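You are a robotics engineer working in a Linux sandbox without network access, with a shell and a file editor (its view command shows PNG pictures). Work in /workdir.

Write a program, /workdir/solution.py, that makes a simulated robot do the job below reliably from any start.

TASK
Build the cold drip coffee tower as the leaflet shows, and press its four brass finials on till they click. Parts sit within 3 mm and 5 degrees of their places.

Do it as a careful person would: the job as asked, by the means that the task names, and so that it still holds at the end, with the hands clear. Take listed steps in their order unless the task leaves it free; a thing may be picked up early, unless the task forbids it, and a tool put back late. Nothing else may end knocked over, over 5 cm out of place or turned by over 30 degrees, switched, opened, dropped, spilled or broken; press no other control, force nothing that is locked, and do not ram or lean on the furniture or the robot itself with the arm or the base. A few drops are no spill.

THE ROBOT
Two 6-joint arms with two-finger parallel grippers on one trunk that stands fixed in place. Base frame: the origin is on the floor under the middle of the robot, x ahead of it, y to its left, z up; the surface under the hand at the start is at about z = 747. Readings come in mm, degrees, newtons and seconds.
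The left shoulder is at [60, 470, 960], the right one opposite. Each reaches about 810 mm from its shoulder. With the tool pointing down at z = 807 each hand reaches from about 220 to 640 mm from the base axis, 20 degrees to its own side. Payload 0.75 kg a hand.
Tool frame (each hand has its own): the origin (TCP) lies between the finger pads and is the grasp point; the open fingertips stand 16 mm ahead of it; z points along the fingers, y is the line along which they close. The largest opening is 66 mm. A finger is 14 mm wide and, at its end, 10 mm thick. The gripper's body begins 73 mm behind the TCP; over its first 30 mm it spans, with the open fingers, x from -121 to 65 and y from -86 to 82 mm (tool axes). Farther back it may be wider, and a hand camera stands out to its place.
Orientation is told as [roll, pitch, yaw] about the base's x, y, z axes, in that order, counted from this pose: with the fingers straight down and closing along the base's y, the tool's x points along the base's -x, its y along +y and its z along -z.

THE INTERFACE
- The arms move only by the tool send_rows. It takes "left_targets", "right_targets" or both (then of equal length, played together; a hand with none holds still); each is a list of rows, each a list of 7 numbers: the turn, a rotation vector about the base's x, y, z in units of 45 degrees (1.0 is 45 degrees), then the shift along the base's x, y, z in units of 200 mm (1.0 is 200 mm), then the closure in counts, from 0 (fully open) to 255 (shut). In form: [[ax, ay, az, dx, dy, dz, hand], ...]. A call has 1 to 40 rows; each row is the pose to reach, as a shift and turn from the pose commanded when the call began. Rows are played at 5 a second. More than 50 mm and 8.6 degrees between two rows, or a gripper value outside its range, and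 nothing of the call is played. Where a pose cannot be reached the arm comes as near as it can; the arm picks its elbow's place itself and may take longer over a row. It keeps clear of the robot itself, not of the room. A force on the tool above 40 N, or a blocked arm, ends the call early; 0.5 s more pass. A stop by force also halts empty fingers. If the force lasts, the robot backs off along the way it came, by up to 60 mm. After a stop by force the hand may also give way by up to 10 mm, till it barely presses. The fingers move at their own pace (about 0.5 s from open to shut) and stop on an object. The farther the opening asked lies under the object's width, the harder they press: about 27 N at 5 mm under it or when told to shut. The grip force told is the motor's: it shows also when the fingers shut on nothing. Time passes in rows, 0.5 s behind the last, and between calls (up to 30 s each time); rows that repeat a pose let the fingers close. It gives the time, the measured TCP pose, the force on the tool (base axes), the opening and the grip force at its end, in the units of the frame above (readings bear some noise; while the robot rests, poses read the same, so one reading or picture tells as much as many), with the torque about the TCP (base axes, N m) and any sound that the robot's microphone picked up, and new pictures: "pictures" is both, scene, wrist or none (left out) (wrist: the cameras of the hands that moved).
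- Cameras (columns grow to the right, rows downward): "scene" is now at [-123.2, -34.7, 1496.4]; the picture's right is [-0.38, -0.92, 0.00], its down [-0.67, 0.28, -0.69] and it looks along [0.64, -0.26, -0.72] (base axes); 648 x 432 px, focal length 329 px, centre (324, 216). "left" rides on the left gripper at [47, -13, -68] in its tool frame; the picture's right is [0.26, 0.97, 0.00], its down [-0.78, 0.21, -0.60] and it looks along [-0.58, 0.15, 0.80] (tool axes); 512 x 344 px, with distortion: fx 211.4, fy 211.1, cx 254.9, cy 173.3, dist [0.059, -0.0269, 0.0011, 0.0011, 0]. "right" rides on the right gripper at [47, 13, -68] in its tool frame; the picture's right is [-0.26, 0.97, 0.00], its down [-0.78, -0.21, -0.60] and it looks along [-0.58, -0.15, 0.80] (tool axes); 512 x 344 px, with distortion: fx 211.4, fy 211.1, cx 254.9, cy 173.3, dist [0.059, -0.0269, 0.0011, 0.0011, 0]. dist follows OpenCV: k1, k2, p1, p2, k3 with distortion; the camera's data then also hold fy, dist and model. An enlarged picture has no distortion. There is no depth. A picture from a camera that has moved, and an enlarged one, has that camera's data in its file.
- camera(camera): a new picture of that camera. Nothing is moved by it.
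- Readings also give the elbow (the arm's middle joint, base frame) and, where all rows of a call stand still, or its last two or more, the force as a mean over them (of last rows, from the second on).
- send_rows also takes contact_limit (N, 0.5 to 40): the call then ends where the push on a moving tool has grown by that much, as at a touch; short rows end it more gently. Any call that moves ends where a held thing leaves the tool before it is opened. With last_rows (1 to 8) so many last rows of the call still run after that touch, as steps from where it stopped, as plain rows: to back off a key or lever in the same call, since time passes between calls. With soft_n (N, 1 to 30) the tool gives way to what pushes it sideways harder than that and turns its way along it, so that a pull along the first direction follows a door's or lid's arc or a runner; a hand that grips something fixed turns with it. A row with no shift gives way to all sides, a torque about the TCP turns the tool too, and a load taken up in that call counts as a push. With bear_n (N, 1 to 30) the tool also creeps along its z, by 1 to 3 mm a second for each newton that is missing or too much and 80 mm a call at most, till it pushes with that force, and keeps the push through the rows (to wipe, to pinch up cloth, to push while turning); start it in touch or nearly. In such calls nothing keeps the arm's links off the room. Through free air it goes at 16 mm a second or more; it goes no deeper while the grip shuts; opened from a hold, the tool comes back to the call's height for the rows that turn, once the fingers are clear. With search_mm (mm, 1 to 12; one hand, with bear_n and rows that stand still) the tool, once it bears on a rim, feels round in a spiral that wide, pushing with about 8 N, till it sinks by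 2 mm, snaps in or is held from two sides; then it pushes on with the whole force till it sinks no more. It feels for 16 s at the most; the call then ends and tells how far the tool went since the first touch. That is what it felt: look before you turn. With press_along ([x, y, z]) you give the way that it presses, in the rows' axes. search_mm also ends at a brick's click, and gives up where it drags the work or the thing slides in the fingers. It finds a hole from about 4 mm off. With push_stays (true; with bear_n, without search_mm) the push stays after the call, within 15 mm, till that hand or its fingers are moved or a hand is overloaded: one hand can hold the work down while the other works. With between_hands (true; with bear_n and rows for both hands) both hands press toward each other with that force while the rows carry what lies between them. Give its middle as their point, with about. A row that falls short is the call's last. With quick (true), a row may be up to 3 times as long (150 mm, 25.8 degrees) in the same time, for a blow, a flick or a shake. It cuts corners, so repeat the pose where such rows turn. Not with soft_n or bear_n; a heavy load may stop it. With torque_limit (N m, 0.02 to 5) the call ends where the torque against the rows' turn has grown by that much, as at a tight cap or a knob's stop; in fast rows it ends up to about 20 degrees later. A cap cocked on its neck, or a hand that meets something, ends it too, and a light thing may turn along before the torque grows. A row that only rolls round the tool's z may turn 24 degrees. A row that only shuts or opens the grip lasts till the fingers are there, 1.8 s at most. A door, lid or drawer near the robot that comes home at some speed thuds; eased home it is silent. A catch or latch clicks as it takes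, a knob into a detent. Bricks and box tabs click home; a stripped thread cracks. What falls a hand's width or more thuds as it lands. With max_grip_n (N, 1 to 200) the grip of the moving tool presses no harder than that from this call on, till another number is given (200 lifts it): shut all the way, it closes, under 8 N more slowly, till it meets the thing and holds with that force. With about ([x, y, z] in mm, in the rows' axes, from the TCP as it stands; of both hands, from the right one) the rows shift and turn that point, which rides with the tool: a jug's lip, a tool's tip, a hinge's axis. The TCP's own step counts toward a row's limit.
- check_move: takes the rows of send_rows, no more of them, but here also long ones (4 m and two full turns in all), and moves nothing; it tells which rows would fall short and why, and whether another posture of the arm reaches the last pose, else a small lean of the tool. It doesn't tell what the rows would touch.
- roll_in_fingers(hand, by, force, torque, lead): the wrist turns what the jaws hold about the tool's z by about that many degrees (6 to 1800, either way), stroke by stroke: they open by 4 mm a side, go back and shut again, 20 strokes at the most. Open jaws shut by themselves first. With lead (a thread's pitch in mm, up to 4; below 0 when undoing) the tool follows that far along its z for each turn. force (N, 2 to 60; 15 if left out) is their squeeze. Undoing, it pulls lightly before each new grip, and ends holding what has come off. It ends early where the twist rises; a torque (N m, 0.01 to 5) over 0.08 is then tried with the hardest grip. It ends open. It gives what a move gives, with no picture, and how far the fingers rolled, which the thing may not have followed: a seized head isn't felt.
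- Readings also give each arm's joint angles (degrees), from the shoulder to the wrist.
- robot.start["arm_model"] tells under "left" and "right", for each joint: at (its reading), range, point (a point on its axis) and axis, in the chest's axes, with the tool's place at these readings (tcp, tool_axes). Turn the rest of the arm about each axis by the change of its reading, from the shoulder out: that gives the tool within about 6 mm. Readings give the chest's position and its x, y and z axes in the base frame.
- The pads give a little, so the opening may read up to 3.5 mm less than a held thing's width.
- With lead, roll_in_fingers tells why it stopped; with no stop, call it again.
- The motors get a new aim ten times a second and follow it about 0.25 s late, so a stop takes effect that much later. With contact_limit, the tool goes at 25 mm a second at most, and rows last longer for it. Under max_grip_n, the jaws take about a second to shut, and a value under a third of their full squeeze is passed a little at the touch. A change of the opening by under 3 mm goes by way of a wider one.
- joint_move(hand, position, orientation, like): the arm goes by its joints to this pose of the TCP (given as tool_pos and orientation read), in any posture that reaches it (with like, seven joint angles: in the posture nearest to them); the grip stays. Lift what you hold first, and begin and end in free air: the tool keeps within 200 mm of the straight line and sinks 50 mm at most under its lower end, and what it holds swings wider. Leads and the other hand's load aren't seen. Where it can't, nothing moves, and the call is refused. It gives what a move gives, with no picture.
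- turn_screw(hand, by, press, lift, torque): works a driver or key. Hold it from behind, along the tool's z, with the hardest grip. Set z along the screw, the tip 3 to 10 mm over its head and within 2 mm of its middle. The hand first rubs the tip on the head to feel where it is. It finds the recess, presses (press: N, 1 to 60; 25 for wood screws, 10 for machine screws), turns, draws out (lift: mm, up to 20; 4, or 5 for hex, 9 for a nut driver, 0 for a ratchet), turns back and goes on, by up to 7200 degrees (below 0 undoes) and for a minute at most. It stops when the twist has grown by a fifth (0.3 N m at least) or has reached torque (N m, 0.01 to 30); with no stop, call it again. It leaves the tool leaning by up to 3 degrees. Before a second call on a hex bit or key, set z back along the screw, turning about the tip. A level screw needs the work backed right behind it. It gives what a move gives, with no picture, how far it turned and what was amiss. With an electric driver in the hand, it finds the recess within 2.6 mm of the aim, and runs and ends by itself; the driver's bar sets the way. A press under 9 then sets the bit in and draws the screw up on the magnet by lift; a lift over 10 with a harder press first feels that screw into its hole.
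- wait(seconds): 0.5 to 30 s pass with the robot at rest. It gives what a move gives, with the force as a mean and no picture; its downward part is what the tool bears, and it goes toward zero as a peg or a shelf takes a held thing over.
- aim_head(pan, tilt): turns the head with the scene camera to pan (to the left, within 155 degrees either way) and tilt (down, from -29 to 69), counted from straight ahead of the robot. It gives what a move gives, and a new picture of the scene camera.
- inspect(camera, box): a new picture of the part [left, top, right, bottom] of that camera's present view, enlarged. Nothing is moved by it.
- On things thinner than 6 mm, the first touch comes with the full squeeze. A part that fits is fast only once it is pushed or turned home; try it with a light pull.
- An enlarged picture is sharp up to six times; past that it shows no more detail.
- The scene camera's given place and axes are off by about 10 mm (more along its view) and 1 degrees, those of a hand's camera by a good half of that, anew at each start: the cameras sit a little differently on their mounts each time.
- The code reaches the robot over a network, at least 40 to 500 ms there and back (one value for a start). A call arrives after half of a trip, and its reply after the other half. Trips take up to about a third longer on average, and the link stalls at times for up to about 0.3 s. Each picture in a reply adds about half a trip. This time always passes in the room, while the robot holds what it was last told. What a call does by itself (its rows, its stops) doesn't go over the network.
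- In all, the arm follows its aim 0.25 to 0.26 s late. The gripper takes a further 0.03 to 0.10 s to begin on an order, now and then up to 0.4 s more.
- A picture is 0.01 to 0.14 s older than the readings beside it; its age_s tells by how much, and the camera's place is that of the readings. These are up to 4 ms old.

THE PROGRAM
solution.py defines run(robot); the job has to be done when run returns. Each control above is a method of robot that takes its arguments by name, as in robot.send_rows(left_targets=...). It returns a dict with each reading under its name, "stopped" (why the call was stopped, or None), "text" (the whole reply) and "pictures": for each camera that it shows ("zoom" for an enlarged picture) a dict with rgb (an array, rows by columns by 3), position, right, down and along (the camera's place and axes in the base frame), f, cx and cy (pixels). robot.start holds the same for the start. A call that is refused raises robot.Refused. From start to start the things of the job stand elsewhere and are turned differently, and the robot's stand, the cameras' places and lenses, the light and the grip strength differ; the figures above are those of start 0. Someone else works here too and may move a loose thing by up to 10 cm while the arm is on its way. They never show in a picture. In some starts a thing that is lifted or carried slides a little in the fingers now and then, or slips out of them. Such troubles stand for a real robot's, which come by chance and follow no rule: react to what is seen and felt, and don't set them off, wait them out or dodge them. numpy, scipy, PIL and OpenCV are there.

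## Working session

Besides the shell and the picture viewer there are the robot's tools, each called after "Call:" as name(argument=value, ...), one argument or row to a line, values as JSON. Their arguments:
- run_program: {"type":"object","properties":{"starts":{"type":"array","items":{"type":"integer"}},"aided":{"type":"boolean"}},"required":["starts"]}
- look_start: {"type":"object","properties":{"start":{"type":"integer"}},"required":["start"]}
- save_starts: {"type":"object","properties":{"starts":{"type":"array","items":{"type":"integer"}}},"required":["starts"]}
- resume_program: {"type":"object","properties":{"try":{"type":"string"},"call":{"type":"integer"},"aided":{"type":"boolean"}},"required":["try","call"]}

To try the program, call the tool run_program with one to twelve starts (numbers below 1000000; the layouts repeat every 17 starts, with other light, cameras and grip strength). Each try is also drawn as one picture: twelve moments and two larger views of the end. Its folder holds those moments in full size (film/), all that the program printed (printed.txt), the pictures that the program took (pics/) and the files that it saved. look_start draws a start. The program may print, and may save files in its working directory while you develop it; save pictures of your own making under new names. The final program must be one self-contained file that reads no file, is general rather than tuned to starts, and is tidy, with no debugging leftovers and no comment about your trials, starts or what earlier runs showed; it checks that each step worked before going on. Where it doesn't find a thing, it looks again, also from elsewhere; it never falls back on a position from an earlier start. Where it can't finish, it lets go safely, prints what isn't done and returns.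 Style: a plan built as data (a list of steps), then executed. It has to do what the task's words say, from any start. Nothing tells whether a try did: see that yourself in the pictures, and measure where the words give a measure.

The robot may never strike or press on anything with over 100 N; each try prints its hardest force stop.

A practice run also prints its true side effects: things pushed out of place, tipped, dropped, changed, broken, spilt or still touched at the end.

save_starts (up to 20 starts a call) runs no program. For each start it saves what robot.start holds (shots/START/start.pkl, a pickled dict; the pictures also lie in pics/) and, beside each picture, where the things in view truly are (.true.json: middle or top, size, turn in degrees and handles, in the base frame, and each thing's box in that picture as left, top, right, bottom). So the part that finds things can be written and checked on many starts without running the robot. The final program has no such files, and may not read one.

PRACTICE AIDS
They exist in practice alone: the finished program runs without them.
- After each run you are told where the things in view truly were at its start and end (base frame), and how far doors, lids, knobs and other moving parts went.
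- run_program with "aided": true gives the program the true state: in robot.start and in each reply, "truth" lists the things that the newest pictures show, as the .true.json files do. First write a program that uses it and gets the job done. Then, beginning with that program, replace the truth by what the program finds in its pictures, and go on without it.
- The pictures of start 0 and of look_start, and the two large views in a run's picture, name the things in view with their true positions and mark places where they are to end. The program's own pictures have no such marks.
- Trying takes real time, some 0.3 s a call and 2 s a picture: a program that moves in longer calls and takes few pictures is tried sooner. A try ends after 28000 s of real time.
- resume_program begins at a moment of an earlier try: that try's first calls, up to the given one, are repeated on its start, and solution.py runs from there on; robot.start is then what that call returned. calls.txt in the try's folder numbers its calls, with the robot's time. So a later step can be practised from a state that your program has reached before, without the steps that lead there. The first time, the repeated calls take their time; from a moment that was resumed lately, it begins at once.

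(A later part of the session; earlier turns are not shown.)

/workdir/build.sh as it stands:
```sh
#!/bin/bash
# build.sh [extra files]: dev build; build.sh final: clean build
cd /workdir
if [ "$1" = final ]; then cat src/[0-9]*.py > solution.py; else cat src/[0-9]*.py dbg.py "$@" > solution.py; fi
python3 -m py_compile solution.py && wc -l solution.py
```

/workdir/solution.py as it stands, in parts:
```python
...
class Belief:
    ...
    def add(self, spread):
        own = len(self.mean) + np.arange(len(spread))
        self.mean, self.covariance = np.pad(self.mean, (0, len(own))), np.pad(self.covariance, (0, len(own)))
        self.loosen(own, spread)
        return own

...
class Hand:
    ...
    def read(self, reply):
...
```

```bash
cd /workdir; cat src/80_steps.py; cat dbg.py
```

```text
# ---------------------------------------------------------------- picking and placing

# A place for a part: what it then rides with, a function that tells its pose, how far the part slides in, how far
# above its rest it is let go because the fingers can't follow, and whether it must click.
Seat = namedtuple("Seat", "carrier pose entry fall clicks", defaults=[0, False])
NUDGED = np.array([1.0, 1.0, 0, 0, 0, 0.5])
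SHAKEN = [0.3, 0.3, 0.05, 0.12, 0.12, 0.2]
RELEASED = np.array([2.0, 2.0, 2.0, 2.0, 2.0, 1.5])
SEATED = [0.8, 0.8, 0.3, 0.5, 0.5, 0.8]
SELF_STANDING = [kind for kind in GRIPS if kind not in ("jar", "needle")]
RIGHTS_ITSELF = {"filter": 38, "carafe": 28}  # from leans like these
CREEP = 0.25  # an arm that is held up slides outward by this share of the depth that it can't sink
SECOND_GUESSES = [(0, 0, 0), (0, 0, 0), (1.5, 0, 0), (-1.5, 0, 0), (0, 1.5, 0), (0, -1.5, 0)]


def seat_at(frame, entry=0, carrier=None):
    local = inverse(carrier.pose()) @ frame if carrier else frame
    return Seat(carrier, lambda: carrier.pose() @ local if carrier else local, entry)


def misplacement(part, seat):
    """How far a part is from its seat: aside, above, and by how many degrees."""
    gap = inverse(seat.pose()) @ part.pose()
    yaw = abs((bearing(gap[:, 0]) + 45) % 90 - 45) if part.kind == "plate" else 0
    return length((part.pose() - seat.pose())[:2, 3]), (part.pose() - seat.pose())[2, 3], max(lean_of(gap), yaw)


def leeway(seat):
    """How far above its seat a part may seem to be, and yet be home rather than on the rim."""
    return np.clip(0.6 * seat.entry, 2.5, 4)


def is_home(part, seat):
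    aside, above, lean = misplacement(part, seat)
    return aside < 4 and above < leeway(seat) and (lean < 5 or seat.clicks)


def centring(seat):
    """A shift within a seat's play that leads toward the place which the base sets, lest small offsets add up."""
    if seat.carrier is None or seat.carrier.kind != "base":
        return np.zeros(3)
    base = seat.carrier.pose()
    offsets = np.array([(0, 0), *PINS]) - carry(inverse(base), seat.pose()[:3, 3])[:2]
    offset = base[:3, :2] @ min(offsets, key=length) * (1, 1, 0)
    return unit(offset) * min(1.3 * length(offset), 2.0)


def miss(world, thing):
    world.missing.append(thing)
    raise Setback(f"the {thing.kind} is not where it was")


def unsettle(world, holder):
    """A holder and what stands on it may have shifted within their play."""
    if holder:
        holder.loosen(holder.pose(), NUDGED * (0.3 if holder.kind == "base" else 1))
        for thing in world.things:
            if thing.parent is holder:
                thing.loosen(thing.pose(), SHAKEN)


def pick(world, move):
    """Comes down over a part, square to the way the fingers close and under the camera's eye, grips and lifts it."""
    hand, part, holder = move.hand, move.part, move.part.parent

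    def goal(above=0.0):
        tool = part.pose() @ move.grasp
        return shifted(tool, above * unit(Z - tool[2, 1] * tool[:3, 1]))

    def confirm(qualities):
        if qualities.get(part, SEEN) < SEEN:
            part.loosen(part.pose(), [3, 3, 0.3, 1, 1, 1])
            if world.look(hand.name, [part], GLIMPSED).get(part, 0) < GLIMPSED:
                miss(world, holder if qualities.get(holder, 1) < SEEN / 2 else part)

    hand.open_to(move.jaw)
    clear = top_of(part) - goal()[2, 3] + 20
    travel(world, hand, hand.pose(joints=raised_to(hand, hand.reach(goal(clear)), goal(clear + 25)[2, 3])))
    confirm(look_round(world, hand, middle(part)))
    hand.settle(goal(clear), across=1.0, upward=4)
    confirm(world.look(hand.name, [hand, part]))
    hand.settle(goal(clear), across=1.0, upward=4)
    hand.glide(goal(4))
    world.look(hand.name, [hand, part])
    for _ in range(3):
        hand.settle(goal(), across=0.8, upward=0.8, tries=4)
        hand.relax()
        if (gap := length((goal() - hand.pose())[:3, 3])) < 3.5:
            break
    if gap > 8:
        raise Setback(f"the fingers can't get at the {part.kind}")
    hand.close_on(move.grip.width)
    if abs(hand.opening - move.grip.width + 1.5) > 5:
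        hand.open_to(move.jaw)
        miss(world, part)
    hand.take(part, move.grip)
    rise(hand, 60, False)
    unsettle(world, holder)
    hand.doubt_hold(0.5)
    world.look(hand.name, [part])


def press_home(world, hand):
    """Presses a held part down ever harder, till there is a click."""
    for force in (1, 3, 5, 7, 9, 11):
        if not world.latched and hand.force[2] < 30:
            hand.press(force, hand.held.pose()[:3, 3])


def insert(world, hand, seat, spin):
    """Lines a held part up over its seat and lowers it; where it lands on a rim, it is lifted and tried again."""
    part, hover, world.latched = hand.held, seat.fall or 3, False

    def goal(above, aside=(0, 0, 0)):
        return shifted(seat.pose() @ spin, above * Z + aside) @ inverse(part.pose()) @ hand.pose()

    def foot():
        return carry(inverse(hand.pose()), part.pose()[:3, 3])

    def height():
        return misplacement(part, seat)[1]

    def look(doubt):
        hand.doubt_hold(doubt)
        return look_closely(world, hand, part, seat.pose()[:3, 3])

    watched = seat.pose()[2, 3] + seat.entry
    stand_by(world, world.other(hand), watched, goal(seat.fall))
    travel(world, hand, goal(seat.entry + 20))
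    stand_by(world, world.other(hand), watched, goal(seat.fall))
    qualities = look(1.5)
    if qualities[part] < SEEN and look(4)[part] < SEEN:
        raise Setback(f"the {part.kind} can't be seen in the fingers")
    landmarks = [quality for thing, quality in qualities.items() if seat.carrier in (thing, thing.parent)]
    if seat.carrier and max(landmarks, default=1) < SEEN:
        miss(world, seat.carrier)
    for aside in SECOND_GUESSES:
        hand.settle(goal(seat.entry + 8), foot(), 1.0, 3.0)
        look(0.2)
        hand.settle(goal(seat.entry + 3.5, aside), foot(), 0.5, 2.0)
        if not seat.clicks:
            hand.glide(goal(hover, aside), 15 + seat.entry / 4, False)
            if height() < (hover + seat.entry) / 2 + 1:
                aside = centring(seat) if seat.entry > 2 * hover else aside
                hand.settle(goal(hover, aside), foot(), 0.6, 1.5, 3, False)
        for depth in () if seat.fall else (2, 6, 8):
            if height() > 1 and not (seat.clicks and world.latched):
                hand.glide(goal(-depth, aside + CREEP * depth * inward(hand.name, part.pose()[:3, 3])), 20, False)
        if seat.clicks and height() < seat.entry - 3:
            press_home(world, hand)
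        if seat.clicks and world.latched:
            if height() > 4:
                hand.glide(goal(0), 20, False)
            return
        unsettle(world, seat.carrier)
        look(0.7)
        if height() < leeway(seat) + 1.3 * seat.fall and not seat.clicks:
            return
        hand.relax()
        rise(hand, seat.entry + 12 - height(), False)
    raise Setback(f"the {part.kind} won't go in")


def sits_right(world, hand, part, seat):
    """Looks at a part that was let go: None if it is not seen in its seat, else whether it is home and level."""
    if look_closely(world, hand, part, middle(part))[part] < SEEN:
        return None
    return not seat.carrier or is_home(part, seat)


def place(world, hand, seat):
    """Sets a held part into a seat, lets go, and checks how it sits."""
    part, release = hand.held, shifted(seat.pose(), seat.fall * Z)
    options = stances(hand, part.kind, release, inverse(part.pose()) @ hand.pose(), seat.entry - seat.fall + 20)
    if not options:
        raise Setback(f"the {part.kind} lies badly in the fingers")
    scene = world.scene([*world.hands.values(), part]) + [Placed(part.solids, seat.pose())]
    stance = roomiest(hand, options, hand.grip, scene)
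    spin = inverse(release) @ (options[0] if stance.frame is None else stance).frame
    insert(world, hand, seat, spin)
    if not seat.fall:
        hand.relax()
    hand.open_to(hand.grip.width + 5 if seat.fall or stance.frame is None else stance.jaw)
    hand.held = None
    part.put(seat.pose() @ spin, RELEASED, seat.carrier)
    rise(hand, top_of(part) - hand.pose()[2, 3] + 40 + seat.fall)
    unsettle(world, seat.carrier)
    if not sits_right(world, hand, part, seat):
        stand_by(world, hand, top_of(part))
        part.put(seat.pose() @ spin, 2 * RELEASED, seat.carrier)
        verdict = sits_right(world, hand, part, seat)
        if verdict is None:
            miss(world, part)
        if not verdict:
            raise Setback(f"the {part.kind} does not sit right")
    if seat.clicks and not world.latched:
        raise Setback(f"the {part.kind} has popped off its catch")
    if seat.carrier:
        part.assume(seat.pose() @ spin, SEATED)


def recover(world):
    """After a setback: lets things come to rest, notes what has slipped out, and gives the hands room."""
    world.call("wait", seconds=2)
    for hand in world.hands.values():
        if hand.held and hand.opening < 3:
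            print(f"The {hand.held.kind} has slipped out.")
            hand.held.put(hand.held.pose(), ON_TABLE)
            world.missing.append(hand.held)
            hand.held = None
        points = carry(hand.pose(), gripper_skin(hand.name, round(hand.opening))[0])
        if room(points, world.scene([*world.hands.values(), hand.held, *world.missing])).min() < 20:
            rise(hand, 45, False)
        if hand.flipped():
            rise(hand, 100, False)
        hand.jump(hand.reach(hand.pose()) if hand.flipped() else hand.joints)


def transfer(world, move):
    """Picks a part up and sets it into its seat; if that fails twice, it goes back where it was."""
    hand, part = move.hand, move.part
    home = seat_at(part.pose(), move.seat.entry if part.parent else 0, part.parent)
    stand_by(world, world.other(hand), move.seat.pose()[2, 3] + move.seat.entry, part.pose() @ move.grasp)
    world.failures.append(move)
    pick(world, move)
    for seat in (move.seat, move.seat, home):
        try:
            find_missing(world)
            place(world, hand, seat)
            if seat is move.seat:
                world.failures.clear()
            return seat is move.seat
        except Setback as setback:
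            if not hand.held or hand.opening < 3 or seat is home:
                raise
            print(f"Setback: {setback}.")
            recover(world)


def free_places(world, part, rest):
    """Handy poses on the table for a part in some rest, best first: roomy, and neither at it nor at the tower."""
    tower = world.all_of("base")[0].pose()[:3, 3]
    spots = grid(range(300 if upright(rest) else 340, 520, 20), tower[1] + np.arange(-340, 341, 20), [TABLE])
    points = spots[:, None] + carry(rest, skin(part.solids, 20))
    free = room(points.reshape(-1, 3), world.scene([*world.hands.values(), part]), 0).reshape(len(spots), -1).min(1)
    way = length(spots - part.pose()[:3, 3])
    costs = way / 10 - free + 100 * (length(spots - tower) < 170) + 100 * (way < 60)
    finds = [Find(-cost, shifted(rest, spot)) for cost, spot in zip(costs[free > 20], spots[free > 20])]
    return [find.pose for find in distinct(finds, 65)[:18]]


def places_aside(world, part):
    """Where a part may be left for a while: standing if it can, else tilted so that it rights itself, else lying."""
    if part.kind in SELF_STANDING:
        yield from free_places(world, part, pose())
    for yaw in (35, -35) if part.kind in RIGHTS_ITSELF and not upright(part.pose()) else ():
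        yield from free_places(world, part, pose(turn=yaw * Z) @ fallen(part, RIGHTS_ITSELF[part.kind]))[:3]
    for yaw in (0, 70, -70, 180) if part.kind in FALLEN else ():
        yield from free_places(world, part, pose(turn=yaw * Z) @ fallen(part, FALLEN[part.kind][0]))[:3]
    if lean_of(part.pose()) > 150:
        yield from free_places(world, part, fallen(part, 180))


def ease(world, part, absent=()):
    """What it costs to grasp a part and to set it down again just there."""
    move = plan_move(world, [part], [seat_at(part.pose())], absent)
    return move.cost if move else np.inf


def plan_aside(world, part, seats=()):
    """A move that takes a part to a free place, if possible to one from which some seats can be reached; or None."""
    first, imagined = None, copy.copy(part)
    for place in places_aside(world, part) if ease(world, part) < np.inf else ():
        if move := plan_move(world, [part], [seat_at(place)]):
            first, imagined.pose = first or move, move.seat.pose
            if not seats or not upright(place):
                break
            if plan_move(world, [imagined], seats, [part]):
                return move
    return first


def in_the_way(world, part):
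    """The few loose things, if any, whose absence would make a part clearly easier to grasp."""
    loose = [thing for thing in world.near(middle(part), 180)
             if thing.kind in SELF_STANDING and thing is not part and not world.uses(thing)]
    nearest = sorted(loose, key=lambda thing: length(middle(thing) - middle(part)))[:4]
    groups = [group for count in range(3) for group in itertools.combinations(nearest, count)]
    return min(groups, key=lambda group: ease(world, part, group) + 3 * len(group))


def set_aside(world, part, seats=()):
    """Takes a part to a free place, for a better grasp from there or to have it out of the way."""
    move = plan_aside(world, part, seats)
    if move is None:
        raise Setback(f"no way was found to grasp the {part.kind}")
    return transfer(world, move)


def put_down(world, hand):
    """Lowers what a hand can't get rid of otherwise onto a free place, and lets go there."""
    part = hand.held
    if part is None:
        return
    hand.doubt_hold(4)
    world.look(hand.name, [part])
    grasp = inverse(part.pose()) @ hand.pose()
    options = (stances(hand, part.kind, place, grasp, 50) for place in places_aside(world, part))
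    for stance, *_ in itertools.islice(filter(None, options), 1):
        tool = hand.pose(joints=stance.joints)
        travel(world, hand, shifted(tool, 40 * Z))
        hand.glide(shifted(tool, -2 * Z), 20, False)
        hand.relax()
        hand.open_to(FULL_OPENING)
        hand.held = None
        part.put(stance.frame, ASKEW)
        rise(hand, top_of(part) - tool[2, 3] + 40)



# ================= development logging =================
import os, time, pickle, traceback
np.set_printoptions(precision=1, suppress=True, linewidth=200)
os.makedirs('ov', exist_ok=True)
_LOG = open('log.txt', 'w'); _S = dict(n=0, k=0, t=0, w=None, fits=[])
def L(*a): print(*a, file=_LOG, flush=True)
_call = World.call
def call(self, control, **k):
    _S['w'] = self
    try: r = _call(self, control, **k)
    except Setback as e: L('REFUSED', e); raise
    _S['n'] += 1; _S['t'] = r.get('t', _S['t'])
    if 'left_tool_pos' in r:
        hs = [h for h in HANDS if h + '_targets' in k or k.get('hand') == h]
        extra = [l for l in r['text'].split('\n') if not l.startswith(('t:', 'left', 'right', 'chest', 'head', 'truth'))]
        L(f"#{_S['n']} t{_S['t']:.0f} {control[:4]}", *[f"{h[0]} x{len(k.get(h + '_targets', []))} p{self.hands[h].pose()[:3, 3]} F{self.hands[h].force} g{self.hands[h].opening} {r[h + '_grasp_force']}" for h in hs], r['stopped'] or '', str(extra)[:200] if extra else '')
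    if r.get('truth'): _S['truth'] = r['truth']
    return r
World.call = call
_D = []
_send = Hand.send
def send(self, commands, *a, **o):
    q0 = self.joints.copy(); t0 = _S['t']; c0 = self.command.copy()
    r = _send(self, commands, *a, **o)
    _D.append(dict(n=_S['n'], hand=self.name, q0=q0, q=self.joints.copy(), c0=c0, cs=np.array(commands), t=_S['t'], F=self.force, T=r[self.name + '_ft_torque'], held=self.held and self.held.kind, path=_S.pop('path', None), free=_S.pop('free', None), ways=self.ways.copy(), sag=self.sag.copy()))
    return r
Hand.send = send
_follow = Hand.follow
def follow(self, path, stride=FINE_STRIDE, free=True):
    _S['path'], _S['free'] = np.array(path), free
    return _follow(self, path, stride, free)
Hand.follow = follow
_fit = World.fit
def fit(self, view, body, needed=SEEN, rough=True):
    before = inverse(self.cameras[view.camera].pose()) @ body.pose()
    q = _fit(self, view, body, needed, rough)
    if q is not None and needed < 9:
        d = inverse(before) @ inverse(self.cameras[view.camera].pose()) @ body.pose()
        view.__dict__.setdefault('fits', []).append((body, q, length(d[:3, 3]), length(turn_of(d))))
    return q
World.fit = fit
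_picture = World.picture
def _flush(self):
    for v in _S.pop('views', []):
        fits = getattr(v, 'fits', [])
        if not fits: continue
        k = 2 if v.size[0] < 700 else 1
        im = cv2.resize(v.rgb[:, :, ::-1].clip(0, 255).astype(np.uint8), None, fx=k, fy=k, interpolation=cv2.INTER_CUBIC)
        B = self.bodies(); fr = self.cameras[v.camera].pose()
        for o in v.outlines(fr, self.scene(), [B.index(f[0]) for f in fits if f[0] in B], 8).values():
            off, wt = v.edge_offsets(o, 2)
            for p, a, b in zip(o.pixels, off, wt): cv2.circle(im, tuple(int(x) for x in ((p + .5) * k - .5) * 16), 22, (0, 255, 0) if b > .3 and abs(a) < 1 else (0, 0, 255), -1, cv2.LINE_AA, 4)
        cv2.imwrite(f"ov/{v.n:04d}_{v.camera}.jpg", im, [1, 88])
        L(f"  [{v.n}] {v.camera} f{v.focal[0]:.0f}:", ' '.join(f"{getattr(b, 'kind', 'hand')[:5].strip()} {q:.2f}/{d:.1f}/{a:.1f}" for b, q, d, a in fits))
def picture(self, *a):
    v = _picture(self, *a)
    if v is not None: v.n = _S['n']; _S.setdefault('views', []).append(v)
    return v
World.picture = picture
_look = World.look
def look(self, *a):
    r = _look(self, *a); _flush(self); return r
World.look = look
def _wrap(name, info=lambda *a: ''):
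    f = globals()[name]
    def g(*a, **k):
        L(f">> {name} {info(*a)} (cpu {time.process_time():.0f})")
        try: return f(*a, **k)
        except Setback as e: L('!! Setback in', name, e); raise
        except Exception as e: L('!! BUG in', name, traceback.format_exc()); print('BUG', repr(e)); raise
        finally: _flush(_S['w'])
    globals()[name] = g
import sys, types, io, resource
class _P(pickle.Pickler):
    def persistent_id(self, o):
        if o is _S['w'].robot: return 'robot'
        if isinstance(o, type) and globals().get(o.__name__) is o and o.__module__ == __name__: return 'class ' + o.__name__
    def reducer_override(self, o):
        if isinstance(o, World): o = copy.copy(o); o.failures = []
        if type(o).__module__ == __name__ and not isinstance(o, (type, tuple)):
            d = dict(o.__dict__)
            if isinstance(o, View): d['rgb'] = None; d['blurred'] = {}
            return (object.__new__, (type(o),), d)
        return NotImplemented
def _snap(w):
    _P(open(f"state_{_S['n']:04d}.pkl", 'wb')).dump(w); return ''
def _load(path, robot):
    class U(pickle.Unpickler):
        def persistent_load(self, p): return robot if p == 'robot' else globals()[p[6:]]
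    w = U(open(path, 'rb')).load()
    for t in w.things: t.solids = SHAPES[t.kind]
    w.failures = []; w.latched = False
    return w
def RESUME(path):
    global prepare
    World.__init__ = lambda self, robot: setattr(self, 'robot', robot)
    def prepare(world):
        w = _load('/workdir/runs/' + path, world.robot); world.__dict__ = w.__dict__; _S['w'] = world; _S['n'] = int(path[-8:-4])
        for h in world.hands.values(): h.world = world
_wrap('bring', lambda w, s: s.name + _snap(w))
_wrap('find_again', lambda w, t: t.kind + _snap(w))
_wrap('in_the_way', lambda w, t: t.kind)
_wrap('find_hidden'); _wrap('learn_arms')
_wrap('set_aside', lambda w, t, *a: t.kind + _snap(w))
_wrap('pick', lambda w, m: f"{m.part.kind} {m.hand.name} tilt {180 - lean_of(m.grasp):.0f} h {m.grip.floor} jaw {m.jaw} cost {m.cost:.1f} at {m.part.pose()[:3, 3]}")
_wrap('place', lambda w, h, s: _S.update(seat=s) or f"{h.held.kind} seat {s.pose()[:3, 3]}")
_las = look_closely
def look_closely(world, hand, part, point):
    r = _las(world, hand, part, point); p = part.pose(); _flush(world)
    L(f"  == {'held' if hand.held else 'FREE'} {part.kind} q{r.get(part, -1):.2f} part-seat {(p - _S['seat'].pose())[:3, 3]} lean {lean_of(p):.1f} corr {world.belief.mean[part.own]}"); return r
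_search = search
def search(*a, **k):
    r = _search(*a, **k)
    if not _S.get('quiet'): L('  search', a[0].view.camera, ' '.join(f'{f.merit:.2f}{f.pose[:2, 3].round()}' for f in r[:5]))
    return r
def _tell(p): return f"{p[:3, 3].round()}L{lean_of(p):.0f}"
_guesses = guesses
def guesses(world, sight, *a):
    _S['quiet'] = 1; r = _guesses(world, sight, *a); _S['quiet'] = 0
    L(f'  guesses [{getattr(sight.view, "n", 0)}]', sight.view.camera, ' '.join(f'{f.merit:.2f}{_tell(f.pose)}' for f in r[:5]), f'(cpu {time.process_time():.0f})'); return r
_joint = joint_merit
def joint_merit(sights, family, place):
    r = _joint(sights, family, place); L(f'    joint {r:.2f}', _tell(place)); return r
_pin = pin_down
def pin_down(world, family, point):
    L('>> pin_down', point); r = _pin(world, family, point); _flush(world); L('  == pinned', r, _tell(family[0].pose())); return r
_run = run
def run(robot):
    try: _run(robot)
    except Exception as e: print(traceback.format_exc()[-400:] if not isinstance(e, Setback) else f'END {e}'); L(traceback.format_exc())
    w = _S['w']; _snap(w); pickle.dump(_D, open('moves.pkl', 'wb')); print('calls', _S['n'], 't', _S['t'], 'cpu', round(time.process_time()), 'MB', resource.getrusage(0).ru_maxrss // 1024)
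    for h in w.hands.values(): L(h.name, 'offsets', w.belief.mean[h.own[:9]], 'sag', h.sag.round(2).tolist(), h.friction.round(2).tolist())
```

```bash
cd /workdir; python3 - <<'E'
import glob
fs=sorted(glob.glob('src/[0-9]*.py'))
for f in fs:
    s=open(f).read().strip('\n')
    open(f,'w').write(s+('\n' if f==fs[-1] else '\n\n\n'))
E
./build.sh final; python3 -m pyflakes solution.py 2>&1 | head; python3 - <<'E'
import re,ast
s=open('/workdir/solution.py').read()
t=ast.parse(s)
names=set()
for n in ast.walk(t):
    if isinstance(n,(ast.FunctionDef,ast.ClassDef)): names.add(n.name)
for n in t.body:
    if isinstance(n,ast.Assign):
        for x in ast.walk(n.targets[0]):
            if isinstance(x,ast.Name): names.add(x.id)
    if isinstance(n,(ast.Import,ast.ImportFrom)):
        for a in n.names: names.add(a.asname or a.name)
print([n for n in names if len(re.findall(r'\b'+n+r'\b',s))<2])
print(re.findall(r'\n{4,}.*',s))
E
grep -n "clicks" solution.py | head -20; cp -r src src_040; ./build.sh
```

```text
2085 solution.py
python3.13: No module named pyflakes
['run']
[]
1633:Seat = namedtuple("Seat", "carrier pose entry fall clicks", defaults=[0, False])
1663:    return aside < 4 and above < leeway(seat) and (lean < 5 or seat.clicks)
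1769:        if not seat.clicks:
1775:            if height() > 1 and not (seat.clicks and world.latched):
1777:        if seat.clicks and height() < seat.entry - 3:
1779:        if seat.clicks and world.latched:
1785:        if height() < leeway(seat) + 1.3 * seat.fall and not seat.clicks:
1824:    if seat.clicks and not world.latched:
1952:Step = namedtuple("Step", "name part on points sink entry fall clicks", defaults=[0, False])
1961:    Step("finials", "finial", "short pillars", [(0, 0, SHORT + PLATE)], sink=0, entry=8.5, clicks=True),
1976:    return Seat(base, locate, step.entry, step.fall, step.clicks)
2018:        if is_home(part, seat) and not seat.clicks:
2218 solution.py
```

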